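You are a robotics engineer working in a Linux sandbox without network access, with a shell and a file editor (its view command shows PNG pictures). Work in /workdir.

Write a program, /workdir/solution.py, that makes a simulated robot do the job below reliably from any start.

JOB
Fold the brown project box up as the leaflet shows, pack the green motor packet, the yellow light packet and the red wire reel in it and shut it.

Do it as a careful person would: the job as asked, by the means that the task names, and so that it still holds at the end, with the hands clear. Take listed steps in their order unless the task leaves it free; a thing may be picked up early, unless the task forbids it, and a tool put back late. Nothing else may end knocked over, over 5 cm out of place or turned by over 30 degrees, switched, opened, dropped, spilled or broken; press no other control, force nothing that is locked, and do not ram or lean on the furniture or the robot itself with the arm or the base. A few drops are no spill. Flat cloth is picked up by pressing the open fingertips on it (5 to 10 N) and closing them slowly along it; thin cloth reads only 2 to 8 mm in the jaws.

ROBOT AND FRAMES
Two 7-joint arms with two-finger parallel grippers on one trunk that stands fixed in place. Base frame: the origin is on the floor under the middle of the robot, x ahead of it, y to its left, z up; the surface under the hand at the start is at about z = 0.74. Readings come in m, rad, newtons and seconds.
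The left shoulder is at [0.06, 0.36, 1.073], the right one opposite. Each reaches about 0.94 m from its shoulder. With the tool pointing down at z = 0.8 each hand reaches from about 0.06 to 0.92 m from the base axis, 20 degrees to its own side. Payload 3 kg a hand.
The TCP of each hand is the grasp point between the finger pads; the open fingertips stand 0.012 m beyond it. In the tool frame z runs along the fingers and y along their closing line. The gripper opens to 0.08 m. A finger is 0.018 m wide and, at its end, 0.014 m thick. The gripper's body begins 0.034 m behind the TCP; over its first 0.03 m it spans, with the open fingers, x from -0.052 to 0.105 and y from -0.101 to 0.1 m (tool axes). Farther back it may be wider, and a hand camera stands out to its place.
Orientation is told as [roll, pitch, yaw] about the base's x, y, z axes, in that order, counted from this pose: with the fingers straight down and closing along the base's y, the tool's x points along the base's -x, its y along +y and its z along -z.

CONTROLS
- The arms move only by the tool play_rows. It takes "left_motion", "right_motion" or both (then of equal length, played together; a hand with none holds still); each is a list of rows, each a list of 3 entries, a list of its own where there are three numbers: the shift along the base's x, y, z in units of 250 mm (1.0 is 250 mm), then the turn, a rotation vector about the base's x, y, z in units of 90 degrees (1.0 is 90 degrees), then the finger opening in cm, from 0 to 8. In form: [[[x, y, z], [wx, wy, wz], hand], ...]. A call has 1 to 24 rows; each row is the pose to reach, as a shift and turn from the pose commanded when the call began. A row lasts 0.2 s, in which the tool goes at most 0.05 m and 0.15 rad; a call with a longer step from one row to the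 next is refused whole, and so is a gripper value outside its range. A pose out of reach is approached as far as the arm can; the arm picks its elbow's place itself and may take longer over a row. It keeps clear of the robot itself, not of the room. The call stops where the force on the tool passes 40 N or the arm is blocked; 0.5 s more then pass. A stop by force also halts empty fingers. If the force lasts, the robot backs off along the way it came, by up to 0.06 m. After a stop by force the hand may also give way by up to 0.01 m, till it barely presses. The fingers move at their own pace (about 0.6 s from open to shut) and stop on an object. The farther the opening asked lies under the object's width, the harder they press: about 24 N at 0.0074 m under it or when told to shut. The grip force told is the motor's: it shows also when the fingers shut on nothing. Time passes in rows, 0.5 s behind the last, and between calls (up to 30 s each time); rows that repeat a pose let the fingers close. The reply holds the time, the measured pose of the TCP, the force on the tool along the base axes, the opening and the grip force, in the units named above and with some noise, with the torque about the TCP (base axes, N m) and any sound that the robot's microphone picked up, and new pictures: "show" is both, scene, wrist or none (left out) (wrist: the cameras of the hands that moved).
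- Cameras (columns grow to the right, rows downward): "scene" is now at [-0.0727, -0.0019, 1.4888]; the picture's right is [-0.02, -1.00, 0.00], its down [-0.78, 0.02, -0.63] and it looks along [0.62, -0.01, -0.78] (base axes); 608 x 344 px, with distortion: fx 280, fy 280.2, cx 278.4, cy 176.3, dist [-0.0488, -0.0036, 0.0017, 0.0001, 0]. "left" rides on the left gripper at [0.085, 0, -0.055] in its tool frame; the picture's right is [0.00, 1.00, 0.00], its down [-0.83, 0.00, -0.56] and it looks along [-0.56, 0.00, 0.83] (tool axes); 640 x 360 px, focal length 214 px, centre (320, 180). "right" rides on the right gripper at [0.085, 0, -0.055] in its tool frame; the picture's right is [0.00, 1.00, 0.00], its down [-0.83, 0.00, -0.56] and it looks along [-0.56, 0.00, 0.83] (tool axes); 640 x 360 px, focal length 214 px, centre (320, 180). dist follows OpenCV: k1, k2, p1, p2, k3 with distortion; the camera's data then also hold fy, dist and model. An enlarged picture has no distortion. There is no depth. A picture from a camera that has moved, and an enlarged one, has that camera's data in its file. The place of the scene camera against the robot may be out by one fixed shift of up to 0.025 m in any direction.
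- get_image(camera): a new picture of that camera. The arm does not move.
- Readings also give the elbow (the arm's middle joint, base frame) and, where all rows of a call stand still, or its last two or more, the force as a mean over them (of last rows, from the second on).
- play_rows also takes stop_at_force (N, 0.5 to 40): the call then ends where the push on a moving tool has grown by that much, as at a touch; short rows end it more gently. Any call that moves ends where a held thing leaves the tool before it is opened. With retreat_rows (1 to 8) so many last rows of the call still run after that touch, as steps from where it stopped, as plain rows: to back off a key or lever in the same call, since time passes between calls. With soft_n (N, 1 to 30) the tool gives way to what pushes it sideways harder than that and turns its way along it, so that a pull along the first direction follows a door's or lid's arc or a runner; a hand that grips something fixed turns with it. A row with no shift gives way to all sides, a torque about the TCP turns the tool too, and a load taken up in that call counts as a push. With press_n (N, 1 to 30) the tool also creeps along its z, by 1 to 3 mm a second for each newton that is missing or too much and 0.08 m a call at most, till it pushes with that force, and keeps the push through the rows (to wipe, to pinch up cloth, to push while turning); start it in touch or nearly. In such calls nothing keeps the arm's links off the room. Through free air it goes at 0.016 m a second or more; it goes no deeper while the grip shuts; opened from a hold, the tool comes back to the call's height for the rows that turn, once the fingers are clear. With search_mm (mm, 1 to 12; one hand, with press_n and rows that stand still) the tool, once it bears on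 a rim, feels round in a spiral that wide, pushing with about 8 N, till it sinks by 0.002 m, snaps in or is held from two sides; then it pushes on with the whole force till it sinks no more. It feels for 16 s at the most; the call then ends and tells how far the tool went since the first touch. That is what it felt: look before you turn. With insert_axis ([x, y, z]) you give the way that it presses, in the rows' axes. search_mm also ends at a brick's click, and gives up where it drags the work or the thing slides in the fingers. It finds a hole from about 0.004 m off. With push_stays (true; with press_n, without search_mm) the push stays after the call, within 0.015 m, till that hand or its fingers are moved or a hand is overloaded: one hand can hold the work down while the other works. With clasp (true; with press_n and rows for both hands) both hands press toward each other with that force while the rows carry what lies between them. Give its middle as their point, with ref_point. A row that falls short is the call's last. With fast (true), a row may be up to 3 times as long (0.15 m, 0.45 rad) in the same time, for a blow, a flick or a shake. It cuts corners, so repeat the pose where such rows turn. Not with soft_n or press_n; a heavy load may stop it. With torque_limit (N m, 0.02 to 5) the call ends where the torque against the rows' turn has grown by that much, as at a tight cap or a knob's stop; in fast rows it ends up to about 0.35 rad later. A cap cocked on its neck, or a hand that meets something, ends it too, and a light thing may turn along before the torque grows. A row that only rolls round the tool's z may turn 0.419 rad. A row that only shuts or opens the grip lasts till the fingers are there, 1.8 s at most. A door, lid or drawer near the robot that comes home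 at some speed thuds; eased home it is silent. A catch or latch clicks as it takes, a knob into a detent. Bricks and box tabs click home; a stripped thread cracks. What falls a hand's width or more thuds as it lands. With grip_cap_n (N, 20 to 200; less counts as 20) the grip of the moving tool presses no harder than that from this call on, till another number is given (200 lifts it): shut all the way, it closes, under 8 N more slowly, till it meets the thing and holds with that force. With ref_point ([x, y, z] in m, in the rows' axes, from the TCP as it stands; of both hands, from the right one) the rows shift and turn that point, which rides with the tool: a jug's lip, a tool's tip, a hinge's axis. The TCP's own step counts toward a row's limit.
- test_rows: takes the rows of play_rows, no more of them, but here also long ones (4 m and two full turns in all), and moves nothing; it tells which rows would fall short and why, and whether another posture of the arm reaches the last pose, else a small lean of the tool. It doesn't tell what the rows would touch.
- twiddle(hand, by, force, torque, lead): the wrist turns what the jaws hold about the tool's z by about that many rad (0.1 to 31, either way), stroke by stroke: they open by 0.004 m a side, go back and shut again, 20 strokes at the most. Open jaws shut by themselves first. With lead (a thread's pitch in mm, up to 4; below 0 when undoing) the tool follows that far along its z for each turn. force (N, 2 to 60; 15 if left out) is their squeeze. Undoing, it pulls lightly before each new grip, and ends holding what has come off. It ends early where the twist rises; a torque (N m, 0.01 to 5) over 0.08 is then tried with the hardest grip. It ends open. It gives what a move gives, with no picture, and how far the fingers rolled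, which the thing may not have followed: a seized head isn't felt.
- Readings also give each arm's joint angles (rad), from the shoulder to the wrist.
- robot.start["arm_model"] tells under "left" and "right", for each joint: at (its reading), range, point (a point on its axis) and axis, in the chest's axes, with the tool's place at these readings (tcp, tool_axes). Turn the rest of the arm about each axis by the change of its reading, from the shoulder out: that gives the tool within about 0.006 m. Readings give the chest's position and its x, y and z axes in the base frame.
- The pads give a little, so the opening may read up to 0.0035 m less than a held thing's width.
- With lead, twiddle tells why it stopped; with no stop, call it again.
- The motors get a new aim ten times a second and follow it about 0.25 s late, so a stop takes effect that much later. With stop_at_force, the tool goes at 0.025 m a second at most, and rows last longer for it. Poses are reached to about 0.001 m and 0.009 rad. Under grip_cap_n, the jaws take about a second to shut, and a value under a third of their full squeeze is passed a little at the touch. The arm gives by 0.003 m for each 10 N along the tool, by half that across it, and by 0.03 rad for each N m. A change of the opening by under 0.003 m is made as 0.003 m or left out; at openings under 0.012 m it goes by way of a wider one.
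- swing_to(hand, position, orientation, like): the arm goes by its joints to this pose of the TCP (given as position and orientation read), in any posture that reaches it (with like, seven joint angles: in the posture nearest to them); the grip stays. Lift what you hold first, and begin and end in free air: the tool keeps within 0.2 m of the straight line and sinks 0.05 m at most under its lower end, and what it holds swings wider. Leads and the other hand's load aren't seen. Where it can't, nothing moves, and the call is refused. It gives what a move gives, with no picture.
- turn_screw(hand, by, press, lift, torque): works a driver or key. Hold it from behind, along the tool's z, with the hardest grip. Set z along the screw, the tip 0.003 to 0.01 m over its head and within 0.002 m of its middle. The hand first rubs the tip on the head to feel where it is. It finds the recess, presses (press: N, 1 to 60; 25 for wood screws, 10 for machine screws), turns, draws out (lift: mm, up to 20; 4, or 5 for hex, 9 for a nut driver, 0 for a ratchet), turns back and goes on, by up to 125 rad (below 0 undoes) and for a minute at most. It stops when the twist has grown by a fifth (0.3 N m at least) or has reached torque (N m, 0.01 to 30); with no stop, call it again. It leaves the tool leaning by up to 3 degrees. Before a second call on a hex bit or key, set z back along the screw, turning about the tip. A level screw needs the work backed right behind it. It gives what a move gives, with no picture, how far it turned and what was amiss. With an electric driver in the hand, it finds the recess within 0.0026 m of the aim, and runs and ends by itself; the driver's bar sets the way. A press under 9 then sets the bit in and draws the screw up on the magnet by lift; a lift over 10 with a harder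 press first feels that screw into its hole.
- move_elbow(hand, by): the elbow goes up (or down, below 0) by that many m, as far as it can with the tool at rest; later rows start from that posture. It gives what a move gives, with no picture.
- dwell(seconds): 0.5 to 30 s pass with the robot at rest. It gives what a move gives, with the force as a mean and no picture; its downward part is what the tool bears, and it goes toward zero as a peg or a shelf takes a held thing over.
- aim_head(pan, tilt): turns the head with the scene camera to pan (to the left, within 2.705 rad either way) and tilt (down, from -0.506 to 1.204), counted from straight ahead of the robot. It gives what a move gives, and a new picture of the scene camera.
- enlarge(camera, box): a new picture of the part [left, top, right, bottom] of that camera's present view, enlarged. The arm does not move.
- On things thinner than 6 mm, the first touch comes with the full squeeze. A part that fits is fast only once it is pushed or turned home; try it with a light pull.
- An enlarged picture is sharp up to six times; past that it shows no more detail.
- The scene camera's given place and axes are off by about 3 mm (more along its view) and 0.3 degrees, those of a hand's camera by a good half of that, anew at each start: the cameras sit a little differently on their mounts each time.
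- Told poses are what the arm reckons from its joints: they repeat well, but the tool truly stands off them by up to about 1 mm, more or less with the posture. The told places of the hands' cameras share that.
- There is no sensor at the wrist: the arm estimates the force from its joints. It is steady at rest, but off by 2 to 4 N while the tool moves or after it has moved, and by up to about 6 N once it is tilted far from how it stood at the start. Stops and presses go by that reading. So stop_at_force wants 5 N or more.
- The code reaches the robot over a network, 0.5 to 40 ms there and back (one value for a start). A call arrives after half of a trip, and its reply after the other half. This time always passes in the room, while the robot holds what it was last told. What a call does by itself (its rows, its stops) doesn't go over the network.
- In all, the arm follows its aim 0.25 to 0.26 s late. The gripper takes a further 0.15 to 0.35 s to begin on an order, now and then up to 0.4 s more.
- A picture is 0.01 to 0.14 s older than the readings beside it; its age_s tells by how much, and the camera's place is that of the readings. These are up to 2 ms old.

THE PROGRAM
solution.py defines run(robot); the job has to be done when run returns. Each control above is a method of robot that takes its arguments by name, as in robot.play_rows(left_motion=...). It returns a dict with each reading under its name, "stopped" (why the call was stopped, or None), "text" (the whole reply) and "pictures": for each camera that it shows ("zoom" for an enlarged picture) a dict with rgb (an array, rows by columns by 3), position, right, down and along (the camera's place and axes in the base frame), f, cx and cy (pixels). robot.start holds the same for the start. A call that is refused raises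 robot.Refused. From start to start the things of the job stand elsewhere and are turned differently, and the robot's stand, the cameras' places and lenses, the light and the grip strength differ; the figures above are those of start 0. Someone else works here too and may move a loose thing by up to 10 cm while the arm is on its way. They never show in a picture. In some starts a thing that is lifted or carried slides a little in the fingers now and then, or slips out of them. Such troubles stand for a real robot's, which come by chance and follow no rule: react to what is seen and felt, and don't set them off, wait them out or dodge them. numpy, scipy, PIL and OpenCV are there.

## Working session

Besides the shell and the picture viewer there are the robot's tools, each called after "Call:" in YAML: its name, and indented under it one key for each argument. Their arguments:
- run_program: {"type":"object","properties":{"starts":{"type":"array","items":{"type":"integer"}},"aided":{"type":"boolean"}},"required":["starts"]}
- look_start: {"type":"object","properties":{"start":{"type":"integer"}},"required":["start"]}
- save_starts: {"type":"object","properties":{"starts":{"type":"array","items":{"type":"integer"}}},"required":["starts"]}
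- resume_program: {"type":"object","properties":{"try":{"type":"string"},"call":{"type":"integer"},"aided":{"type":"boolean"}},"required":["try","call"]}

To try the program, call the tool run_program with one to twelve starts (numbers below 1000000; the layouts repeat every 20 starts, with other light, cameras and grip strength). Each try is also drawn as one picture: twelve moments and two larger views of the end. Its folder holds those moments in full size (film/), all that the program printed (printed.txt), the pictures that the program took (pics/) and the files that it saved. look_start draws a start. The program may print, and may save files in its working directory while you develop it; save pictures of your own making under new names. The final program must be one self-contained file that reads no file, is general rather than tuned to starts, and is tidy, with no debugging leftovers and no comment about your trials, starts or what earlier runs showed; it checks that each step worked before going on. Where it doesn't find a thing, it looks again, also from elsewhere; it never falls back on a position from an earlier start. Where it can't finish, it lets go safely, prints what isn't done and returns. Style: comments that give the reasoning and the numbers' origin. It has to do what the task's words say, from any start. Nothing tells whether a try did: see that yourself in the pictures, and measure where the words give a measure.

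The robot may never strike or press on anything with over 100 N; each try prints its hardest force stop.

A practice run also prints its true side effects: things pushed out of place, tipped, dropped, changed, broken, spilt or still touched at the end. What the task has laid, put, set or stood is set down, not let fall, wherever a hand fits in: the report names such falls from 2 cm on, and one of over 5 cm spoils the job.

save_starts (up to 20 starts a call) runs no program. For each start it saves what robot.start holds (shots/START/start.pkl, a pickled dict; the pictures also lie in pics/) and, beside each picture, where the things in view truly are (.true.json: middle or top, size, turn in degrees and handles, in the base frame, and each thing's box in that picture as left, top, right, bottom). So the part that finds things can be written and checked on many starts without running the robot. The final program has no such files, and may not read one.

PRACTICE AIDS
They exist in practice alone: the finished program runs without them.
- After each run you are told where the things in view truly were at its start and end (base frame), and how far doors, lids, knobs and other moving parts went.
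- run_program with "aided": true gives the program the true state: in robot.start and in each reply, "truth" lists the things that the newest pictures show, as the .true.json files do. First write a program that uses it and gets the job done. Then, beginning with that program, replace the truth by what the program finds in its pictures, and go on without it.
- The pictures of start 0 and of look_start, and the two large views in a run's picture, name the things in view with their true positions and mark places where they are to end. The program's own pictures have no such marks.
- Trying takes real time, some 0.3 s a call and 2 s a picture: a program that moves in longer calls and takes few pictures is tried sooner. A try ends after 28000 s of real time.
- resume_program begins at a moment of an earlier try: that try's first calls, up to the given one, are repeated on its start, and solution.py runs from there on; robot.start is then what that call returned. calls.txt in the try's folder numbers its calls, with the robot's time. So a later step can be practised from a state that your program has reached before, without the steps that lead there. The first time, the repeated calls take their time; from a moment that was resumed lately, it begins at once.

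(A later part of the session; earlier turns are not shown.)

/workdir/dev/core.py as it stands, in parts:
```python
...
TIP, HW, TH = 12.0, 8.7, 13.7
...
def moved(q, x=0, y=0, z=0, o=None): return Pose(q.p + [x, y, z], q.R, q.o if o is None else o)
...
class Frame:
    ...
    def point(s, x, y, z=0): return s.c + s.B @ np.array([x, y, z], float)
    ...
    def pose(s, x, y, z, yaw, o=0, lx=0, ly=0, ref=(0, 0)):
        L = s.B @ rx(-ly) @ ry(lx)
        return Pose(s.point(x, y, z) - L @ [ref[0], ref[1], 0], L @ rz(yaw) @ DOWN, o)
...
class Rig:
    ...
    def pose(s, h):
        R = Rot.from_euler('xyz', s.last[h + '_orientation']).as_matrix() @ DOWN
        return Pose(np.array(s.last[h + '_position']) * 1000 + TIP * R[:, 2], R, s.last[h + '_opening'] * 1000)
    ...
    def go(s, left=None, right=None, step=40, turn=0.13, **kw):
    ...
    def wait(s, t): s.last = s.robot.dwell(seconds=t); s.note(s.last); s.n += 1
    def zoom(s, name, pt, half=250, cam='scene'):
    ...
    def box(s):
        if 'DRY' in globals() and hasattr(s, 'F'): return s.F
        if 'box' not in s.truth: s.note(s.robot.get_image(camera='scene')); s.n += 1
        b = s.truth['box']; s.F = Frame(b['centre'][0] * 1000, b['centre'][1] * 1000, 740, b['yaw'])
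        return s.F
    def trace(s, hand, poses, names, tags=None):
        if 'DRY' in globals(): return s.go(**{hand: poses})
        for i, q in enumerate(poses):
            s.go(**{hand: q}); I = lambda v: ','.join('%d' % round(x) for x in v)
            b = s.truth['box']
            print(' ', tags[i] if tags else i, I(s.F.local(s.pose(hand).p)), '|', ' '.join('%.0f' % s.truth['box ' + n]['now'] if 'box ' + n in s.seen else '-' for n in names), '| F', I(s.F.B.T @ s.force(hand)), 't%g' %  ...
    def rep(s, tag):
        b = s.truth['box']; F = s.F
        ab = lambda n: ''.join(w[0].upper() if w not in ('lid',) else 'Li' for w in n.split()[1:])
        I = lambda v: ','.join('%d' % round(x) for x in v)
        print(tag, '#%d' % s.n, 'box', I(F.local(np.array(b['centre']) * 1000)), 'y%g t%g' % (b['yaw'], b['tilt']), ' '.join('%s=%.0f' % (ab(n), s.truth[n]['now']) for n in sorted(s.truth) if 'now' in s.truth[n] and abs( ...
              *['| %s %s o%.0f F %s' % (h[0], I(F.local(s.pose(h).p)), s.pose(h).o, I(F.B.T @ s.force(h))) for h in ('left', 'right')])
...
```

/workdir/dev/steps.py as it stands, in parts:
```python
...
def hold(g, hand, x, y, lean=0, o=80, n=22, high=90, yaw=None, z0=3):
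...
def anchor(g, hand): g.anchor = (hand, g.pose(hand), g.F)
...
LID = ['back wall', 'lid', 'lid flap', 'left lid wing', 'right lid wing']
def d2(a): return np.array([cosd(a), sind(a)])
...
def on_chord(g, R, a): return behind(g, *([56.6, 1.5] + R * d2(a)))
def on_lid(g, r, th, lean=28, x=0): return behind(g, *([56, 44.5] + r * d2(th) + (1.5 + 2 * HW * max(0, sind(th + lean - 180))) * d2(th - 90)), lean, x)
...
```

```bash
cd /workdir/dev; cat core.py; cat steps.py
```

```text
import numpy as np
from collections import namedtuple
from scipy.spatial.transform import Rotation as Rot
from PIL import Image
np.set_printoptions(precision=1, suppress=True, linewidth=200)
DOWN = np.diag([-1., 1., -1.])
TIP, HW, TH = 12.0, 8.7, 13.7
Pose = namedtuple('Pose', 'p R o')          # fingertip middle (mm), tool axes, opening (mm)
def rx(d): return Rot.from_euler('x', d, degrees=True).as_matrix()
def ry(d): return Rot.from_euler('y', d, degrees=True).as_matrix()
def rz(d): return Rot.from_euler('z', d, degrees=True).as_matrix()
def rv(R): return Rot.from_matrix(R).as_rotvec()
def mv(v): return Rot.from_rotvec(v).as_matrix()
def sind(a): return np.sin(np.radians(a))
def cosd(a): return np.cos(np.radians(a))
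def wrap(a, mid=0.0): return (a - mid + 180) % 360 - 180 + mid
def moved(q, x=0, y=0, z=0, o=None): return Pose(q.p + [x, y, z], q.R, q.o if o is None else o)
class Quit(Exception): pass
class Frame:
    def __init__(s, x, y, z, yaw): s.c = np.array([x, y, z], float); s.yaw = yaw; s.B = rz(yaw)
    def point(s, x, y, z=0): return s.c + s.B @ np.array([x, y, z], float)
    def local(s, p): return s.B.T @ (np.array(p) - s.c)
    def pose(s, x, y, z, yaw, o=0, lx=0, ly=0, ref=(0, 0)):
        L = s.B @ rx(-ly) @ ry(lx)
        return Pose(s.point(x, y, z) - L @ [ref[0], ref[1], 0], L @ rz(yaw) @ DOWN, o)
def heading(hand, R):
    z = -R[:, 2]; w = np.cross(z, [0, 0, 1]); n = np.linalg.norm(w)
    U = mv(w / n * np.arctan2(n, z[2])) if n > 1e-9 else np.eye(3)
    x = -(U @ R)[:, 0]
    return wrap(np.degrees(np.arctan2(x[1], x[0])), -80 if hand == 'left' else 80), U.T
class Rig:
    strict = True; heard = set()
    def __init__(s, robot):
        s.robot = robot; s.last = robot.start; s.n = 0; s.truth = {}; s.seen = []
        s.cmd = {h: s.pose(h) for h in ('left', 'right')}
        for h in s.cmd:
            o = s.cmd[h].o; s.cmd[h] = s.cmd[h]._replace(o=0 if o < 2 else 80 if o > 78 else o)
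        s.note(robot.start)
    def note(s, r):
        for l in r.get('text', '').split('\n'):
            if l.startswith('heard'): print('  >>', l[:160])
        for t in r.get('truth', []) or []: s.truth[t['name'].replace('brown project box', 'box')] = t
        s.seen = [t['name'].replace('brown project box', 'box') for t in r.get('truth', []) or []]
    def pose(s, h):
        R = Rot.from_euler('xyz', s.last[h + '_orientation']).as_matrix() @ DOWN
        return Pose(np.array(s.last[h + '_position']) * 1000 + TIP * R[:, 2], R, s.last[h + '_opening'] * 1000)
    def force(s, h): return np.array(s.last[h + '_contact_force'])
    def sync(s, h): s.cmd[h] = s.pose(h)._replace(o=s.cmd[h].o)
    def go(s, left=None, right=None, step=40, turn=0.13, **kw):
        ways = {h: (w if isinstance(w, list) else [w]) for h, w in (('left', left), ('right', right)) if w is not None}
        tcp = lambda q: q.p - TIP * q.R[:, 2]
        cur = {h: s.cmd[h] for h in ways}; rows = {h: [] for h in ways}
        for i in range(max(len(w) for w in ways.values())):
            nxt = {h: w[min(i, len(w) - 1)] for h, w in ways.items()}
            W = {h: rv(nxt[h].R @ cur[h].R.T) for h in ways}
            k = max(1, int(np.ceil(max(max(np.linalg.norm(nxt[h].p - cur[h].p) / step, np.linalg.norm(W[h]) / turn) for h in ways) - 1e-6)))
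            for h in ways:
                rows[h] += [Pose(cur[h].p + (nxt[h].p - cur[h].p) * j / k, mv(W[h] * j / k) @ cur[h].R, nxt[h].o) for j in range(1, k + 1)]
            cur = nxt
        a = -24; lost = 0
        while a + 24 < len(next(iter(rows.values()))):
            a += 24
            args = {h + '_motion': [[((tcp(q) - tcp(s.cmd[h])) / 250).tolist(), (rv(q.R @ s.cmd[h].R.T) / (np.pi / 2)).tolist(), float(np.clip(q.o / 10, 0, 8))] for q in rows[h][a:a + 24]] for h in rows}
            s.last = r = s.robot.play_rows(**args, **kw); s.note(r); s.n += 1
            for h in rows: s.cmd[h] = rows[h][a:a + 24][-1]
            if not r['stopped'] and 'press_n' not in kw:
                for h in rows:
                    e = np.linalg.norm(s.pose(h).p - s.cmd[h].p)
                    if e > 14: print('SHORT', h, round(e), [l[:200] for l in r['text'].split('\n')[:2]], r[h + '_joint angles']); raise Quit()
            if r['stopped'] and 'left the tool' in r['stopped'] and lost < 4:
                print('lost'); lost += 1; a += int(r['stopped'].split('row ')[1].split()[0]) - 1 - 24
                for h in rows: s.sync(h)
            elif r['stopped']:
                print('STOP', r['stopped'][:130])
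                for h in rows: s.sync(h)
                if 'stop_at_force' not in kw and s.strict: raise Quit()
                return r
        return r
    def way(s, hand, q, high):
        a = s.cmd[hand]; (ya, La), (yb, Lb) = heading(hand, a.R), heading(hand, q.R)
        A = a.p.copy(); A[2] = max(A[2], high); B = q.p.copy(); B[2] = max(B[2], high)
        w = rv(Lb @ La.T)
        return [Pose(A, a.R, a.o)] + [Pose(A + (B - A) * t, mv(w * t) @ La @ rz(ya + (yb - ya) * t) @ DOWN, q.o) for t in (1 / 3, 2 / 3, 1)] + [q]
    def travel(s, high, **to): return s.go(**{h: s.way(h, q, high) for h, q in to.items()})
    def press(s, hand, n=22):
        s.go(**{hand: [s.cmd[hand]] * 6}, press_n=7, insert_axis=[0, 0, -1]); s.sync(hand)
        if n > 7: s.go(**{hand: [s.cmd[hand]] * 6}, press_n=n, push_stays=True, insert_axis=[0, 0, -1]); s.sync(hand)
    def wait(s, t): s.last = s.robot.dwell(seconds=t); s.note(s.last); s.n += 1
    def zoom(s, name, pt, half=250, cam='scene'):
        if not hasattr(s, 'scene'):
            pics = s.robot.start.get('pictures') or {}
            if 'scene' not in pics:
                r = s.robot.get_image(camera='scene'); pics = r['pictures']; s.note(r); s.n += 1
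            s.scene = pics['scene']
        c = s.scene
        d = np.array(pt) / 1000 - c['position']; z = d @ c['along']
        u = c['cx'] + c['f'] * d @ c['right'] / z; v = c['cy'] + c['f'] * d @ c['down'] / z
        w = c['f'] * half / 1000 / z; hh = w * 346 / 608
        r = s.robot.enlarge(camera=cam, box=[int(u - w), int(v - hh), int(u + w), int(v + hh)]); s.n += 1
        s.note(r)
        if name: Image.fromarray(r['pictures']['zoom']['rgb']).save(name + '.png')
        return r
    def shot(s, name, cam):
        r = s.robot.get_image(camera=cam); s.note(r); s.n += 1
        Image.fromarray(r['pictures'][cam]['rgb']).save(name + '.png')
    def box(s):
        if 'DRY' in globals() and hasattr(s, 'F'): return s.F
        if 'box' not in s.truth: s.note(s.robot.get_image(camera='scene')); s.n += 1
        b = s.truth['box']; s.F = Frame(b['centre'][0] * 1000, b['centre'][1] * 1000, 740, b['yaw'])
        return s.F
    def trace(s, hand, poses, names, tags=None):
        if 'DRY' in globals(): return s.go(**{hand: poses})
        for i, q in enumerate(poses):
            s.go(**{hand: q}); I = lambda v: ','.join('%d' % round(x) for x in v)
            b = s.truth['box']
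            print(' ', tags[i] if tags else i, I(s.F.local(s.pose(hand).p)), '|', ' '.join('%.0f' % s.truth['box ' + n]['now'] if 'box ' + n in s.seen else '-' for n in names), '| F', I(s.F.B.T @ s.force(hand)), 't%g' % b['tilt'] if b['tilt'] else '')
    def rep(s, tag):
        b = s.truth['box']; F = s.F
        ab = lambda n: ''.join(w[0].upper() if w not in ('lid',) else 'Li' for w in n.split()[1:])
        I = lambda v: ','.join('%d' % round(x) for x in v)
        print(tag, '#%d' % s.n, 'box', I(F.local(np.array(b['centre']) * 1000)), 'y%g t%g' % (b['yaw'], b['tilt']), ' '.join('%s=%.0f' % (ab(n), s.truth[n]['now']) for n in sorted(s.truth) if 'now' in s.truth[n] and abs(s.truth[n]['now']) > 1.5 and n in s.seen and (abs(s.truth[n]['now'] - 90) > 2.5 or 'lid' in n or 'back wall' in n)),
              *['| %s %s o%.0f F %s' % (h[0], I(F.local(s.pose(h).p)), s.pose(h).o, I(F.B.T @ s.force(h))) for h in ('left', 'right')])
def run(robot):
    g = Rig(robot); g.box()
    try: main(g)
    except Quit:
        g.zoom('zq', g.F.point(0, 40, 30)); g.rep('quit')
CX = {'left': -90, 'right': 90}     # closing line along X, camera away from the other hand
def rest(hand, F): return F.pose(-40, 330 if hand == 'left' else -290, 200, CX[hand], 80)
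def item(g, name):
    t = g.truth[name]; return np.array(t['centre']) * 1000, t['yaw'], np.array(t['size']) * 1000
def carry(g, hand, name, to, yaw):
    c, a, size = item(g, name); T = Frame(0, 0, 740, 0)
    a = wrap(2 * a, 2 * yaw) / 2 if size[0] > size[1] + 5 else yaw
    q = T.pose(c[0], c[1], 5, a, 70)
    g.go(**{hand: g.way(hand, q, 740 + 80) + [q]})
    g.go(**{hand: [q._replace(o=size[1] - 7)]})
    g.travel(740 + 50, **{hand: T.pose(to[0], to[1], 8, yaw, size[1] - 7)})
    g.go(**{hand: [T.pose(to[0], to[1], 5, yaw, size[1] - 7)] * 2 + [T.pose(to[0], to[1], 5, yaw, 70)] * 4 + [T.pose(to[0], to[1], 80, yaw, 70)]})
def hold(g, hand, x, y, lean=0, o=80, n=22, high=90, yaw=None, z0=3):
    q = g.F.pose(x, y, z0, CX[hand] if yaw is None else yaw, o, ly=lean, ref=(0, HW * np.sign(lean)))
    g.go(**{hand: [moved(g.cmd[hand], z=z) for z in (2, 5, 10)] + [moved(g.cmd[hand], z=20)]})
    if np.linalg.norm(g.pose(hand).p - g.cmd[hand].p) > 2: print('resync'); g.sync(hand)
    g.go(**{hand: g.way(hand, moved(q, z=10), 740 + high) + [moved(q, z=z) for z in (4, 2, 0, -2, -4, -6, -7)] + [moved(q, z=-7)]})
    for k in range(3):
        f = g.force(hand)[2]
        if 'DRY' in globals() or abs(f - n) < 3: break
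        print('hold', f); g.go(**{hand: [moved(g.cmd[hand], z=np.clip((f - n) / 3, -3, 3))] * 2})
    anchor(g, hand)
ITEMS = {'green motor packet': 'left', 'yellow light packet': 'left', 'red wire reel': 'right'}
def park(g, W):
    mid = W.point(0, 44)[:2]
    for name, hand in ITEMS.items():
        c = item(g, name)[0][:2]
        if np.linalg.norm(c - mid) > 265: continue
        others = [item(g, n)[0][:2] for n in ITEMS if n != name]
        S = [mid + [x, y] for x in range(-100, 151, 10) for y in range(-330, 331, 10) if np.hypot(x, y) > 275 and all(np.linalg.norm(mid + [x, y] - o) > 95 for o in others)]
        to = min(S, key=lambda p: np.linalg.norm(p - c))
        carry(g, hand, name, to, CX[hand] / 90 * 0)
        g.truth[name]['centre'] = [to[0] / 1000, to[1] / 1000, 0.75]
def slide(g, to):
    F = g.F; turn = wrap(to.yaw - F.yaw); k = 1 if turn > 0 else -1
    def at(t, x, z):
        G = Frame(*(F.c + (to.c - F.c) * (1 - (1 - t) ** 2)), F.yaw + turn * t)
        return {h: G.pose(s * (x + TH), 25 + 10 * w, z, CX[h], ly=12 * w, ref=(0, HW * w)) for h, s, w in (('left', -k, 1), ('right', k, -1))}
    g.go(**{h: g.way(h, q, 740 + 90) + [moved(q, z=-5)] for h, q in at(0, 143, 8).items()})
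    g.go(**{h: [at(0, x, z)[h] for x, z in ((139, 1), (135, 0.3), (132, 0.3), (130, 0.3), (128, 0.3))] for h in CX}); g.rep('squeezed')
    n = int(np.ceil(max(abs(turn) / 7, np.linalg.norm(to.c - F.c) / 12, 2)))
    W = [at(0, 128, 2), at(0, 128, 4)] + [at(t, 128, 4) for t in np.arange(1, n + 1) / n] + [at(1, 128, 4), at(1, 128, 2), at(1, 128, 1)]
    g.go(**{h: [w[h] for w in W] for h in CX}); g.rep('turned')
    g.go(**{h: [at(1, 132, 1)[h], at(1, 138, 2)[h], at(1, 138, 70)[h], moved(at(1, 138, 90)[h], y=-CX[h] * 1.0)] for h in CX}); g.F = to
    g.travel(830, left=to.pose(0, 200, 90, -90, 80), right=to.pose(0, -160, 90, 90, 0))
def polar(a, r, n=1.5): return r * cosd(a) + n * sind(a), 1.5 + r * sind(a) - n * cosd(a)
def lift_way(L, d, top=40):
    A = np.array([a for a in (3, 7, 12, 18, 25, 32, 40, 48, 56) if a <= top])
    return [((L - d) * cosd(a), (L - d / 2) * sind(a)) for a in A]
def follow(g):
    if 'DRY' not in globals(): return g.box()
    # the blank goes with the hand that holds it
    hand, q0, F0 = g.anchor; q = g.pose(hand); a = np.degrees(rv(q.R @ q0.R.T)[2])
    c = q.p + rz(a) @ (F0.c - q0.p); g.F = Frame(c[0], c[1], F0.c[2], F0.yaw + a)
def anchor(g, hand): g.anchor = (hand, g.pose(hand), g.F)
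def side(g, s, y=15, lean=15, d=6, last=165):
    P = lambda u, z: g.F.pose(s * (89 + u), y, z, 90, 0, ly=-lean, ref=(-s * TH, -HW))
    L = 42
    g.go(right=g.way('right', P(L + 8, 6), 740 + 62) + [P(L + 7, 2.5), P(L + 5, 0.7), P(L + 2, 0.2), P(L, 0.2), P(L - 2, 0.2), P(L - 4, 0.2), P(L - d, 0.2)]); follow(g)
    g.go(right=[P(*w) for w in lift_way(L, d - 1) + [(L + 1, 23), (L + 5, 12), (L + 4, 4), (L + 2, 2)]]); follow(g)
    g.go(right=[P(L - 3, 2), P(L - 6, 3)] + [P(L * cosd(a) - 4, L * sind(a) - 9) for a in (25, 37, 50, 62)] + [P(8, 31)] + [P(*polar(a, 32)) for a in (95, 110, 125, 138, 148, 154, 160, last)]); g.wait(12); g.rep('over')
    g.go(right=[P(*polar(a, 32)) for a in (120, 95)] + [P(25, 34), P(35, 60)]); g.rep('back'); follow(g)
def ear(g, s, w=-1, hand='right', pinch=15, z=7, r=40):
    # the outer finger goes round the ear's hinge, low down
    def P(a, out=0, o=20):
        e, n = np.array([-sind(a), w * cosd(a)]), np.array([cosd(a), w * sind(a)])
        x, y = np.array([91, 53 * w]) + r * e + (1.5 + out + TH / 2 * abs(cosd(a)) + HW * abs(sind(a))) * n
        return g.F.pose(s * (x - TH / 2 - o / 2), y, z, CX[hand], o)
    Q = lambda x, y, z, o: g.F.pose(s * (x + o / 2), w * y, z, CX[hand], o)
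    first = [P(0, out=30, o=50), P(0, out=12, o=50), P(0, o=50), P(15, o=44), P(30, o=36), P(45, o=28)] + [P(a) for a in (60, 78, 96, 114, 128)]
    g.go(**{hand: g.way(hand, first[0], 740 + 62) + first[1:]})
    g.go(**{hand: [P(100), Q(30, 75, 12, 20), Q(35, 102, 20, 40), Q(58, 104, 24, 56), Q(58, 85, 24, 56), Q(58, 65, 24, 56), Q(56, 45, 24, 56), Q(60, 26, 24, 50), Q(66, 25, 24, 36), Q(70, 25, 24, 20), Q(70, 25, 24, 20)]}); g.wait(6); g.rep('pinch')
    g.go(**{hand: [Q(60, 28, 24, 30), Q(50, 45, 24, 41), Q(48, 70, 24, 46), Q(48, 70, 60, 46)]}); g.rep('free')
FR = ['front wall', 'wall top', 'inner wall', 'left front ear', 'left side', 'right side']
def curl(fw, beta, r):
    d = lambda a: np.array([-cosd(a), sind(a)])
    return np.array([-56.6, 1.5]) + 43 * d(fw) + 6.9 * d(fw + .56 * beta) + r * d(fw + beta) + 1.5 * d(fw + beta - 90)
def front_up(g, d=5):
    P = lambda u, z, roll=0: g.F.pose(0, -56.6 - u, z, 0, 0, ly=-roll, ref=(0, TH))
    L = 88.4
    g.go(right=g.way('right', P(L + 8, 6), 740 + 70) + [P(L + 7, 2.5), P(L + 5, 0.7), P(L + 2, 0.2), P(L, 0.2), P(L - 2, 0.2), P(L - 4, 0.2), P(L - d, 0.2)]); follow(g)
    g.go(right=[P((L - 5 + min(a, 15) / 8) * cosd(a), (L - 4) * sind(a), max(0, a - 15) / 2) for a in (2, 4, 7, 11, 15, 20, 26, 32, 39)]); g.wait(4)
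    g.go(right=[P(L - 4, 45, 10), P(L + 8, 35, 6), P(L + 8, 8), P(L + 4, 2)])
    A = ((5, 81), (12, 80), (20, 79), (30, 77), (42, 74), (54, 71), (66, 68), (78, 66), (90, 64))
    g.go(right=[P(L - 3, 1.5), P(L - 6, 2)] + [P(R * cosd(a), R * sind(a), min(a / 1.5, 12 + a / 4)) for a, R in A]); g.wait(6); g.rep('up')
    g.go(right=[P(45, 60, 28), P(80, 55, 20)]); g.rep('off'); follow(g)
def front_roll(g, o=40, r=29):
    P = lambda y, z, roll=0, ref=TH: g.F.pose(0, y, z, 0, o, ly=-roll, ref=(0, o / 2 + ref))
    g.go(right=[P(*curl(a, b, r), 22) for a, b in ((30, 10), (45, 12), (60, 14), (72, 16), (82, 20))])
    g.trace('right', [P(*curl(a, b, r), 22) for a, b in ((88, 30), (90, 45), (90, 58))], FR)
    A = ((-27, 59, 22), (-24, 54, 22), (-23, 49, 22), (-23, 44, 22), (-24, 39, 22), (-26, 34, 22))
    g.trace('right', [P(*a, 0) for a in A], FR, A)
    g.zoom('b1', g.F.point(0, -20, 30), 150)
    g.go(left=[moved(g.cmd['left'], z=z) for z in (1.5, 3, 6, 10)] + [moved(g.cmd['left'], y=40, z=60), moved(g.cmd['left'], y=120, z=90)]); g.rep('unheld')
    Q = lambda o, z, roll=0: g.F.pose(0, -58.1, z - o * sind(roll), 0, o, ly=-roll, ref=(0, -o / 2))
    A = ((32, 29, 12), (29, 23, 3), (24, 17, 0), (16, 14, 0), (12, 14, 0), (6, 14, 0), (6, 14, 0))
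    g.trace('right', [Q(*a) for a in A], FR, A)
    g.go(right=[g.F.pose(0, -53, 14, 0, 40)] * 4 + [g.F.pose(0, -53, 80, 0, 40), g.F.pose(0, -153, 120, 0, 40)]); g.rep('free')

def feel(g, hand, P0, L, high=62, out=8):
    """Finds the table and the card's edge by touch; returns the pose maker corrected for both."""
    q = P0(L + out, 0)
    g.go(**{hand: g.way(hand, moved(q, z=14), 740 + high) + [moved(q, z=z) for z in (8, 5, 3.5, 2.5, 1.5, 0.5, -0.5, -1.5, -2.5)]})
    dz = g.pose(hand).p[2] - q.p[2] if 'DRY' not in globals() else 0
    e = P0(1, 0).p - P0(0, 0).p; du = 0
    P = lambda u, z: moved(P0(u + du, z), z=dz)
    g.go(**{hand: [P(L + out, 0), P(L + out, 0.7)] + [P(u, 0.5) for u in np.arange(L + out - 3, L + 2, -3)] + [P(L + u, 0.3) for u in (2, 0, -2, -4, -6)]})
    for k in range(3):
        lag = (g.pose(hand).p - g.cmd[hand].p) @ e if 'DRY' not in globals() else 4.4
        print('  dz %.1f du %.1f lag %.1f F %.1f' % (dz, du, lag, g.force(hand) @ e))
        if abs(lag - 4.4) < .9: break
        d0 = du; du += np.clip((lag - 4.4) / .73, -5, 5); g.go(**{hand: [P(L - 6 + (d0 - du) * t, 0.3) for t in (.5, 0)]})
    return P
def flap(g, hand, P, L, last, wait=11, high=62):
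    r = L - 10
    P = feel(g, hand, P, L, high)
    g.go(**{hand: [P(L * cosd(a) - d, (L - 2) * sind(a)) for a, d in ((3, 6), (7, 6.5), (12, 7.5), (18, 8.5), (25, 9.5), (32, 9.5), (40, 8.5), (46, 7.5))]}); g.rep('lifted')
    g.go(**{hand: [P(*w) for w in [(L + 1, L * .6), (L + 5, 12), (L + 4, 4), (L + 2, 2), (L - 3, 2), (L - 6, 3)]] + [P(L * cosd(a) - 4, L * sind(a) - 9) for a in (25, 37, 50, 62)] + [P(7, r - 1)] + [P(*polar(a, r)) for a in (95, 110, 125, 138, 148, 154, 160, 166, 172) if a < last] + [P(*polar(last, r))]}); g.wait(wait); g.rep('over')
    g.go(**{hand: [P(*polar(a, r)) for a in (120, 95) if a < last] + [P(25, r + 2), P(35, 60)]}); g.rep('back'); follow(g)
def wing(g, s, last, y=179, lean=24):
    flap(g, 'left', lambda u, z: g.F.pose(s * (84.7 + u), y, z, -90, 0, ly=lean, ref=(-s * TH, HW)), 35.3, last)

def lid_flap(g, x=40):
    flap(g, 'left', lambda u, z: g.F.pose(x, 202.7 + u, z, 0, 0, lx=15, ly=np.clip(z - 3, 0, 20), ref=(HW, -TH)), 34.6, 105, wait=2)
LID = ['back wall', 'lid', 'lid flap', 'left lid wing', 'right lid wing']
def d2(a): return np.array([cosd(a), sind(a)])
def behind(g, y, z, lean=28, x=0): return g.F.pose(x, y, z, -90, 40, ly=lean, ref=(0, -HW))
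def on_chord(g, R, a): return behind(g, *([56.6, 1.5] + R * d2(a)))
def on_lid(g, r, th, lean=28, x=0): return behind(g, *([56, 44.5] + r * d2(th) + (1.5 + 2 * HW * max(0, sind(th + lean - 180))) * d2(th - 90)), lean, x)
def lid_up(g):
    P = lambda u, z, roll=0: g.F.pose(0, 56.6 + u, z, 0, 0, ly=roll, ref=(0, -TH)); L = 147.6
    g.go(left=g.way('left', P(L + 35, 14), 740 + 62) + [P(L + 32, 6), P(L + 26, 3), P(L + 20, 1.5), P(L + 14, 1), P(L + 8, 1), P(L + 4, 1), P(L, 1), P(L - 2, 1), P(L - 4, 1)]); g.rep('touch')
    g.go(left=[P((L - 5) * cosd(a), (L - 5) * sind(a), min(30, a)) for a in (1, 2, 4, 7, 11, 15, 20, 26, 32, 39, 46)]); g.rep('lifted')
    g.wait(3)
    g.go(left=[P(L + 5, 80, 30), P(L + 40, 60, 25)]); g.rep('rest')
    g.go(left=g.way('left', behind(g, 235, 12), 740 + 55) + [on_chord(g, *a) for a in ((150, 4), (138, 5), (130, 12), (125, 25), (122, 40), (118, 55), (112, 70), (104, 85))] + [on_lid(g, 50, t) for t in (100, 110, 120)]); g.wait(4); g.rep('upright')
    g.go(left=[on_chord(g, *a) for a in ((104, 85), (112, 70), (120, 50), (150, 45))]); g.rep('rest')
def shut(g):
    g.go(left=[on_chord(g, *a) for a in ((120, 50), (112, 70), (104, 85))] + [on_lid(g, 55, t) for t in (100, 110, 118)]); g.rep('118')
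    q = g.cmd['right']
    g.go(right=[moved(q, z=4), moved(q, z=8), moved(q, y=-8, z=11), moved(q, y=-50, z=20)]); g.rep('free')
    T = ((52, 126), (49, 134), (46, 142), (43, 150))
    g.trace('left', [on_lid(g, *t) for t in T], LID, T)
    def tuck(th, ph, r): return g.F.pose(0, *([56, 44.5] + 103.1 * d2(th) + r * d2(th + ph) + 1.5 * d2(th + ph - 90)), 90, 60, ly=-30, ref=(0, HW))
    g.go(right=[moved(tuck(150, 35, 30), y=-25, z=5), tuck(150, 35, 30)])
    for th, ph, r in ((150, 55, 29), (150, 70, 28), (151, 85, 27), (153, 97, 26), (156, 107, 25), (160, 107, 22), (164, 106, 17), (168, 102, 11)):
        g.go(left=on_lid(g, 43, th), right=tuck(th, ph, r)); g.rep('tuck %d %d' % (th, ph))
    g.zoom('a2', g.F.point(0, 0, 40), 150)
    g.go(right=[moved(g.cmd['right'], y=-y, z=z) for y, z in ((8, 1), (20, 3), (100, 20))]); g.rep('let')
    T = ((46, 172, 20), (50, 176, 10), (54, 180, 0), (54, 183, 0))
    g.trace('left', [on_lid(g, *t) for t in T], LID, T)
    g.wait(10)
    g.go(left=[moved(g.cmd['left'], z=z) for z in (3, 10, 40, 80)]); g.rep('off'); g.wait(10)
    g.go(left=moved(g.cmd['left'], y=200))
    g.zoom('a4', g.F.point(0, 0, 40), 150); g.rep('end')
```

```bash
cd /workdir; cat dev/t1.py dev/t2.py dev/t3.py dev/mk; cat dev/dry.py; ls runs/055_start0 runs/055_start0/*/ | head -50; tail -30 runs/055_start0/printed.txt; ls start0/pics runs/002_start0/pics
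```

```text
def main(g):
    m = g.F.point(0, 44)
    W = Frame(m[0] - 60, m[1] - 44, 740, 0)
    park(g, W)
    slide(g, W)
    g.zoom('a0', W.point(0, 40)); g.box(); g.rep('slid')
    hold(g, 'left', 0, 112, lean=22)
    g.zoom('a1', W.point(0, 40)); g.box(); g.rep('held')
    side(g, 1)
    side(g, -1)
    ear(g, 1)
    g.zoom('a2', W.point(0, 40)); g.rep('ear')
def main(g):
    if 'DRY' in globals():
        hold(g, 'left', 0, 112, lean=22)
    anchor(g, 'left')
    side(g, 1); side(g, -1)
    ear(g, -1); follow(g); ear(g, 1); follow(g)
    g.go(right=g.way('right', g.F.pose(0, -160, 70, 0), 810))
    hold(g, 'left', 0, 30, lean=17, high=50)
    g.box(); anchor(g, 'left'); g.rep('held')
    front_up(g)
    hold(g, 'left', 0, 82, lean=28, high=25); g.box(); anchor(g, 'left'); g.rep('held')
    g.zoom('a1', g.F.point(0, -20, 30), 150)
    front_roll(g)
    g.zoom('b2', g.F.point(0, -20, 30), 150); g.rep('end')
def main(g):
    hold(g, 'right', -15, 112, lean=-32, o=80, high=15); g.box(); anchor(g, 'right'); g.rep('held')
    lid_flap(g)
    hold(g, 'right', 0, -54, lean=-33, z0=46, high=70); g.box(); anchor(g, 'right'); g.rep('held')
    lid_up(g); g.box()
    shut(g)
#!/bin/sh
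cd /workdir/dev; cat core.py steps.py $1.py > ../solution.py; [ "$2" = n ] || python3 dry.py $2
# offline run of solution.py with a perfect robot: prints the least gap between the hands and the least height of hand body/camera
import sys, json, glob, pickle, numpy as np
from scipy.spatial import cKDTree
from scipy.spatial.transform import Rotation as Rot
DOWN=np.diag([-1.,1,-1])
def boxpts(x0,x1,y0,y1,w0,w1,d=7):
    g=[np.linspace(a,b,max(2,int((b-a)/d)+1)) for a,b in((x0,x1),(y0,y1),(w0,w1))]
    P=np.array(np.meshgrid(*g,indexing='ij')).reshape(3,-1).T
    k=np.zeros(len(P),bool)
    for i in range(3): k|=(P[:,i]==g[i][0])|(P[:,i]==g[i][-1])
    return P[k]
def cyl(r,w0,w1): return np.array([[r*np.cos(a),r*np.sin(a),w] for a in np.linspace(0,6.28,36) for w in np.arange(w0,w1+1,10)])
BODY=np.vstack([boxpts(-20,20,-102,102,46,70),boxpts(-29,29,-102,102,70,110),boxpts(-52,-29,-13,13,57,93),cyl(44,120,170),cyl(50,180,290)]+
   [[[x,y,w] for x,w in((77,75),(96,68),(110,81),(90,94),(93,80),(60,100),(45,105)) for y in(-14,0,14)]])
def hand(o):
    f=np.vstack([boxpts(-8.7,8.7,o/2,o/2+14,0,18),boxpts(-9,9,o/2+5,o/2+20,18,30),boxpts(-10.5,10.5,o/2+5,o/2+26,30,46)])
    return np.vstack([f,f*[1,-1,1]])
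def fk(m,q):
    R=np.eye(3); t=np.zeros(3); P=[]; A=[]
    for p,a,d in zip(np.array(m['point']),np.array(m['axis']),np.array(q)-m['at']):
        P.append(R@p+t); A.append(R@a); Q=Rot.from_rotvec(a*d).as_matrix(); t=t+R@(p-Q@p); R=R@Q
    z=np.array([0,0,1.073])
    return R@m['tcp']+t+z,R@np.array(m['tool_axes']).T,np.array(P)+z,np.array(A)
def ik(m,q,p,R):
    lo,hi=np.array(m['range']).T
    for it in range(12):
        p1,R1,P,A=fk(m,q); e=np.r_[p-p1,Rot.from_matrix(R@R1.T).as_rotvec()]
        if np.abs(e).max()<2e-4: break
        J=np.vstack([np.cross(A,p1-P).T,A.T]); Ji=J.T@np.linalg.inv(J@J.T+1e-5*np.eye(6)); q=np.clip(q+Ji@e+(it==0)*(np.eye(7)-Ji@J)@np.array([0,0,-.3*q[2],0,0,0,0]),lo,hi)
    return q,np.abs(e).max(),min((q-lo).min(),(hi-q).min()),int(np.argmin(np.minimum(q-lo,hi-q)))+1
def caps(m,q,h):
    _,_,P,A=fk(m,q); P=P*1000; s=A[5]*(1 if h=='right' else -1); W=P[5]; f=(W-P[3])/np.linalg.norm(W-P[3]); C=[]
    for a,b,r in((W+85*s,W+85*s-130*f,42),(W+50*s,W-20*s,52),(P[3],W-200*f,65),(W-200*f,W+85*s-130*f,45)):
        C+=[np.r_[a+(b-a)*t,r] for t in np.linspace(0,1,6)]
    return np.array(C)
class Dry:
    class Refused(Exception): pass
    def __init__(s,start,box=None):
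        s.start=pickle.load(open(f'/workdir/shots/{start}/start.pkl','rb')); T={}
        for f in glob.glob(f'/workdir/shots/{start}/pics/*.true.json'):
            for t in json.load(open(f))['things']: T[t['name']]=t
        if box: T['brown project box'].update(centre=[box[0],box[1],.741],yaw=box[2])
        s.start['truth']=list(T.values()); s.r=dict(s.start); s.r.update(stopped=None,text=''); s.n=0; s.t=0
        s.st={h:[np.array(s.start[h+'_position']),Rot.from_euler('xyz',s.start[h+'_orientation']).as_matrix()@DOWN,80] for h in('left','right')}
        s.m=s.start['arm_model']; s.q={h:np.array(s.m[h]['at']) for h in s.m}
    def pts(s,h,q):
        p,R,o=q; T=lambda P:p*1000+(np.c_[P[:,:2],12-P[:,2]])@R.T
        return T(BODY),T(hand(o))
    def play_rows(s,left_motion=None,right_motion=None,**kw):
        M={h:m for h,m in(('left',left_motion),('right',right_motion)) if m}; q0={h:list(s.st[h]) for h in s.st}; s.n+=1
        tip=(999,0); gap=(999,0); low=999; ag=(999,0); lim=(9,'')
        for i in range(len(next(iter(M.values())))):
            for h,m in M.items():
                q=[q0[h][0]+np.array(m[i][0])*.25,Rot.from_rotvec(np.array(m[i][1])*np.pi/2).as_matrix()@q0[h][1],m[i][2]*10]
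                if not kw.get('fast') and np.linalg.norm(q[0]-s.st[h][0])>.0501: print('  !! long row',s.n)
                s.st[h]=q; s.q[h],e,mg,j=ik(s.m[h],s.q[h],q[0],q[1]); lim=min(lim,(mg-(e>.002),h+str(j)))
            A,B=s.pts('left',s.st['left']),s.pts('right',s.st['right'])
            d=cKDTree(np.vstack(A)).query(np.vstack(B),distance_upper_bound=60)[0].min(); gap=min(gap,(d,i)); low=min(low,A[0][:,2].min()-740,B[0][:,2].min()-740)
            tip=min(tip,(float(min(A[1][:,2].min(),B[1][:,2].min())-740),i))
            CA,CB=caps(s.m['left'],s.q['left'],'left'),caps(s.m['right'],s.q['right'],'right')
            d=min((np.linalg.norm(CA[:,None,:3]-CB[None,:,:3],axis=2)-CA[:,3:]-CB[:,3]).min(),(cKDTree(B[0]).query(CA[:,:3])[0]-CA[:,3]).min(),(cKDTree(A[0]).query(CB[:,:3])[0]-CB[:,3]).min()); ag=min(ag,(d,i))
            s.t+=.2
        s.t+=.5
        if tip[0]<-.3 and not -4.2<tip[0]<-3.8: print('[!!%d tip %.1f r%d]'%(s.n,*tip),end=' ')
        if gap[0]<30 or low<6 or ag[0]<0 or lim[0]<.1: gap=(float(gap[0]),gap[1]); ag=(float(ag[0]),ag[1]); low=float(low); lim=(float(lim[0]),lim[1]); print('[!%d'%s.n+(' gap %.0f r%d'%gap)*(gap[0]<30)+(' arms %.0f r%d'%ag)*(ag[0]<0)+(' low %.0f'%low)*(low<6)+(' lim %.2f %s'%lim)*(lim[0]<.1)+']',end=' ')
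        for h in s.st:
            s.r[h+'_position']=s.st[h][0]; s.r[h+'_orientation']=Rot.from_matrix(s.st[h][1]@DOWN).as_euler('xyz'); s.r[h+'_opening']=s.st[h][2]/1000
        return dict(s.r)
    def get_image(s,camera): s.n+=1; return dict(s.r)
    def enlarge(s,**k): s.n+=1; r=dict(s.r); r['pictures']={'zoom':s.start['pictures']['scene']}; return r
    def dwell(s,**k): return dict(s.r)
if __name__=='__main__':
    import os; os.chdir('/tmp'); ns={'DRY':True}; exec(open('/workdir/solution.py').read(),ns)
    d=Dry(0,(float(os.environ.get('BX',.5)),float(os.environ.get('BY',-.04)),float(os.environ.get('BA',0))))
    if '-v' not in sys.argv: ns['Rig'].rep=lambda s,t:print(t,s.n,end='; ')
    ns['run'](d); print('\ntime %.0f'%d.t)
runs/055_start0:
a2.png
a4.png
calls.txt
film
film.png
pics
printed.txt
solution.py

runs/055_start0/film/:
00_308s.png
01_325s.png
02_325s.png
03_344s.png
04_344s.png
05_364s.png
06_364s.png
07_375s.png
08_375s.png
09_404s.png
10_404s.png
11_405s.png

runs/055_start0/pics/:
211_scene.json
211_scene.png
212_zoom.json
212_zoom.png
223_zoom.json
223_zoom.png
lifted #7 box -1,-3,2 y-1 t0 LLiW=93 LiF=43 RLiW=97 | l 34,236,22 o0 F 2,8,0 | r -14,118,7 o80 F -4,-6,20
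over #9 box -1,-3,2 y-1 t0 LLiW=93 LiF=92 RLiW=97 | l 32,212,24 o0 F -3,6,3 | r -14,118,8 o80 F -2,-4,19
back #10 box -1,-2,2 y-1 t0 LLiW=93 LiF=49 RLiW=97 | l 32,251,57 o0 F -1,2,-3 | r -14,118,8 o80 F -2,-4,19
held #12 box 0,0,1 y-1 t0 LLiW=93 LiF=49 RLiW=97 | l 29,254,57 o0 F 0,1,-2 | r 0,-47,51 o80 F -3,-2,21
touch #13 box 1,-3,1 y-1 t0 LLiW=93 LiF=105 RLiW=97 | l 1,214,2 o0 F 0,4,3 | r 1,-48,51 o80 F -1,-3,20
lifted #14 box 1,-4,1 y-1 t0 BW=26 LLiW=93 Li=25 LiF=58 RLiW=97 | l 0,168,96 o0 F 0,5,2 | r 1,-48,51 o80 F 0,-3,19
rest #16 box 1,-4,1 y-1 t0 BW=9 LLiW=93 Li=10 LiF=54 RLiW=97 | l 0,256,54 o0 F -1,-1,-1 | r 1,-48,51 o80 F -1,-3,21
upright #19 box 1,-3,2 y-1 t0 BW=91 LLiW=93 Li=26 LiF=54 RLiW=97 | l 0,40,84 o40 F -1,4,-1 | r 2,-47,51 o80 F 0,-3,20
rest #20 box 1,-3,1 y-1 t0 BW=47 LLiW=93 Li=11 LiF=54 RLiW=97 | l 0,170,103 o40 F -1,1,0 | r 2,-47,51 o80 F 1,-2,20
118 #21 box 0,0,2 y-1 t0 BW=91 LLiW=93 Li=26 LiF=54 RLiW=97 | l 0,40,89 o40 F 0,4,0 | r 1,-45,51 o80 F 0,-3,20
free #22 box -1,-84,1 y-1 t0 BW=52 LLiW=93 Li=12 LiF=54 RLiW=97 | l 0,39,89 o40 F 0,1,-1 | r -1,-93,65 o80 F 2,0,1
  (52, 126) 0,35,83 | 47 12 59 93 97 | F -1,1,-1 
  (49, 134) 0,31,76 | 43 12 65 93 97 | F -1,1,-1 
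  (46, 142) 0,28,70 | 42 11 62 93 97 | F 0,2,0 t4
  (43, 150) 1,27,62 | 42 11 60 93 97 | F -1,1,-1 t8
tuck 150 55 #28 box 0,-143,8 y-1 t7 BW=41 LLiW=93 Li=11 LiF=55 RLiW=97 | l 1,27,63 o40 F -1,1,-2 | r 0,-68,81 o60 F 1,2,0
tuck 150 70 #29 box 0,-143,8 y-1 t7 BW=41 LLiW=93 Li=11 LiF=55 RLiW=97 | l 1,27,63 o40 F -1,2,-2 | r 0,-64,75 o60 F 2,1,0
tuck 151 85 #30 box 1,-145,8 y-1 t7 BW=41 LLiW=93 Li=11 LiF=56 RLiW=97 | l 1,27,62 o40 F 0,1,-1 | r 0,-59,69 o60 F 1,1,0
tuck 153 97 #31 box 2,-147,8 y-1 t7 BW=41 LLiW=93 Li=11 LiF=56 RLiW=97 | l 0,26,61 o40 F 0,0,-2 | r 0,-54,64 o60 F 1,0,2
tuck 156 107 #32 box 2,-149,8 y-1 t7 BW=40 LLiW=93 Li=11 LiF=56 RLiW=97 | l 1,25,60 o40 F -2,0,-2 | r 0,-51,57 o60 F 1,1,0
tuck 160 107 #33 box 2,-152,9 y-1 t8 BW=40 LLiW=93 Li=11 LiF=56 RLiW=97 | l 0,24,58 o40 F -1,2,-2 | r 0,-51,54 o60 F -1,1,1
tuck 164 106 #34 box 2,-155,10 y-1 t8 BW=40 LLiW=93 Li=11 LiF=56 RLiW=97 | l 1,23,56 o40 F -1,1,-3 | r 0,-53,52 o60 F -1,1,1
tuck 168 102 #35 box 2,-157,10 y-1 t9 BW=40 LLiW=93 Li=11 LiF=56 RLiW=97 | l 0,22,55 o40 F -2,3,-2 | r 1,-54,50 o60 F 1,1,0
let #38 box 2,-157,10 y-1 t9 BW=40 LLiW=93 Li=11 LiF=55 RLiW=97 | l 0,23,55 o40 F -2,1,-1 | r 2,-154,71 o60 F 0,0,0
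  (46, 172, 20) 1,19,52 | 40 11 54 93 97 | F -2,1,-1 t12
  (50, 176, 10) 1,15,49 | 40 11 54 93 97 | F -1,1,-1 t16
  (54, 180, 0) 1,11,45 | 40 10 54 93 97 | F -2,3,-2 t15
  (54, 183, 0) 0,11,43 | 40 10 53 93 97 | F -2,0,-2 t15
off #44 box -2,-195,16 y-2 t15 BW=40 LLiW=93 Li=10 LiF=53 RLiW=97 | l 0,11,124 o40 F -3,1,0 | r 2,-154,71 o60 F -1,1,2
end #47 box -2,-195,16 y-2 t15 BW=40 LLiW=93 Li=10 LiF=53 RLiW=97 | l -4,211,123 o40 F -1,2,-1 | r 2,-154,71 o60 F 2,1,4
runs/002_start0/pics:
000_left.json
000_left.png
000_right.json
000_right.png
000_scene.json
000_scene.png
001_zoom.json
001_zoom.png
002_zoom.json
002_zoom.png
003_zoom.json
003_zoom.png
004_zoom.json
004_zoom.png
005_zoom.json
005_zoom.png
006_zoom.json
006_zoom.png

start0/pics:
000_left.json
000_left.png
000_right.json
000_right.png
000_scene.json
000_scene.png
```

View /workdir/start0/pics/000_scene.png

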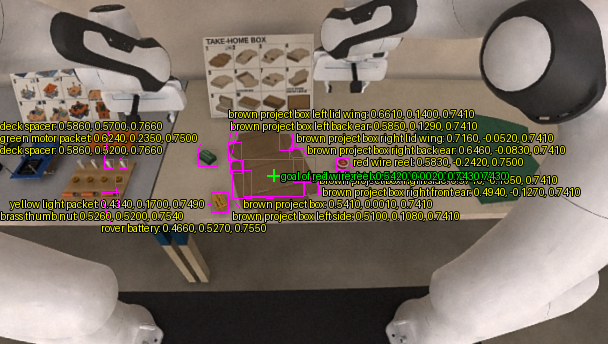

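View /workdir/runs/002_start0/pics/001_zoom.png

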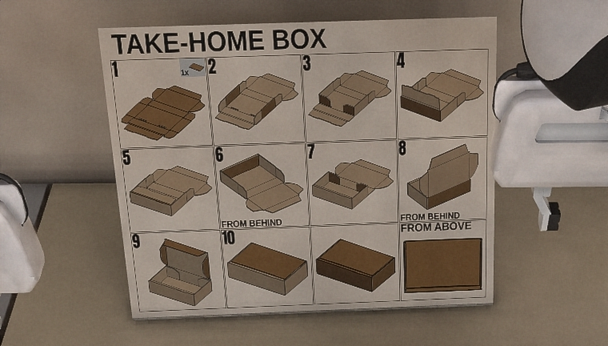

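View /workdir/runs/055_start0/film.png

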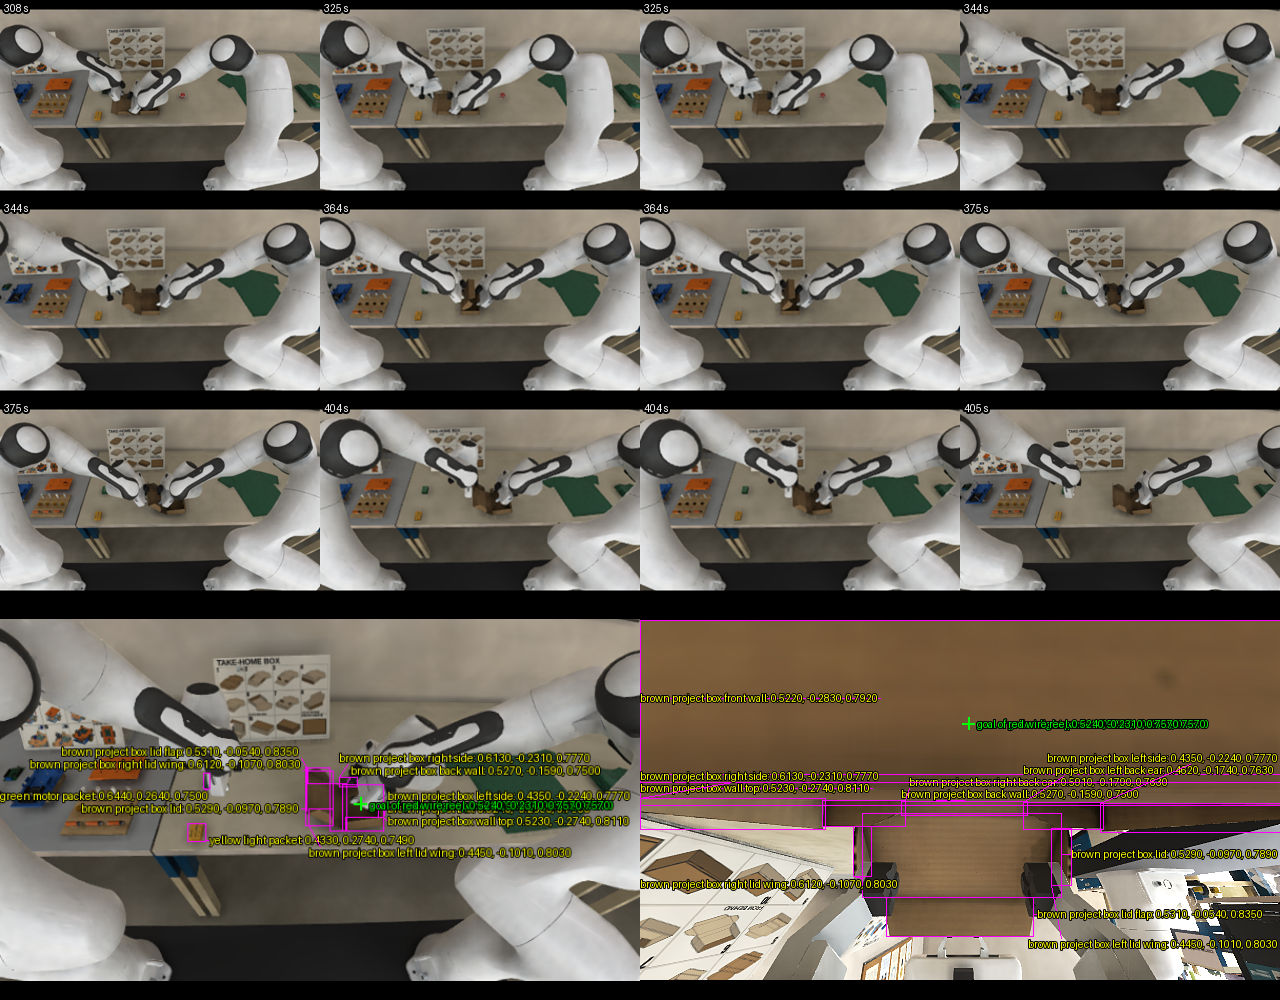

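```bash
cd /workdir/dev; cat > t3.py <<'E'
def main(g):
    hold(g, 'right', 0, -54, lean=-45, z0=46, high=60); g.box(); anchor(g, 'right'); g.rep('held')
    g.go(left=[on_chord(g, *a) for a in ((120, 50), (112, 70), (104, 85))] + [on_lid(g, 55, t) for t in (100, 110)]); g.rep('110')
    T = ((52, 118), (48, 126), (44, 134), (40, 142), (38, 147))
    g.trace('left', [on_lid(g, *t) for t in T], LID, T); g.wait(5)
    q = g.cmd['right']
    g.go(right=[moved(q, z=3), moved(q, z=6), moved(q, y=-3, z=9), moved(q, y=-20, z=12), moved(q, y=-45, z=25)]); g.rep('free')
    def tuck(th, ph, r, lean=20): return g.F.pose(0, *([56, 44.5] + 103.1 * d2(th) + r * d2(th + ph) + 1.5 * d2(th + ph - 90)), 90, 60, ly=-lean, ref=(0, HW))
    g.go(right=[moved(tuck(147, 35, 30, 30), y=-20, z=3), tuck(147, 35, 28)])
    for th, ph, r in ((147, 55, 28), (147, 68, 27), (148, 82, 26), (149, 96, 24), (152, 107, 22), (157, 108, 20), (162, 106, 18), (166, 103, 14)):
        g.go(left=on_lid(g, 38 + (th - 147) * .8, th), right=tuck(th, ph, r)); g.rep('tuck %d %d' % (th, ph))
    g.zoom('a2', g.F.point(0, 0, 40), 150)
    g.go(right=[moved(g.cmd['right'], y=-y, z=z) for y, z in ((8, 1), (20, 3), (100, 20))]); g.rep('let')
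    T = ((54, 172, 20), (56, 176, 10), (58, 180, 0), (58, 183, 0))
    g.trace('left', [on_lid(g, *t) for t in T], LID, T)
    g.wait(10)
    g.go(left=[moved(g.cmd['left'], z=z) for z in (3, 10, 40, 80)]); g.rep('off'); g.wait(10)
    g.go(left=moved(g.cmd['left'], y=200))
    g.zoom('a4', g.F.point(0, 0, 40), 150); g.rep('end')
E
BX=.529 BY=-.035 ./mk t3
```

```text
held 3; 110 4; free 7; [!8 arms -0 r0] tuck 147 55 9; [!9 arms -5 r0] tuck 147 68 10; [!10 arms -12 r0] tuck 148 82 11; [!11 arms -18 r0] tuck 149 96 12; [!12 gap 28 r0 arms -25 r0] tuck 152 107 13; [!13 gap 24 r0 arms -30 r0] tuck 157 108 14; [!14 gap 23 r0 arms -33 r0] tuck 162 106 15; [!15 gap 21 r0 arms -36 r0] tuck 166 103 16; [!17 gap 28 r0 arms -29 r0] let 18; off 21; end 24; 
time 28
```

```bash
cd /workdir/dev; sed -i 's/def tuck(th, ph, r, lean=20)/def tuck(th, ph, r, lean=28)/; s/on_lid(g, 38 + (th - 147) \* .8, th)/on_lid(g, 38 + (th - 147) * .3, th, 31)/' t3.py; BX=.529 BY=-.035 ./mk t3
```

```text
held 3; 110 4; free 7; tuck 147 55 9; tuck 147 68 10; tuck 148 82 11; tuck 149 96 12; tuck 152 107 13; tuck 157 108 14; tuck 162 106 15; tuck 166 103 16; let 18; off 21; end 24; 
time 27
```

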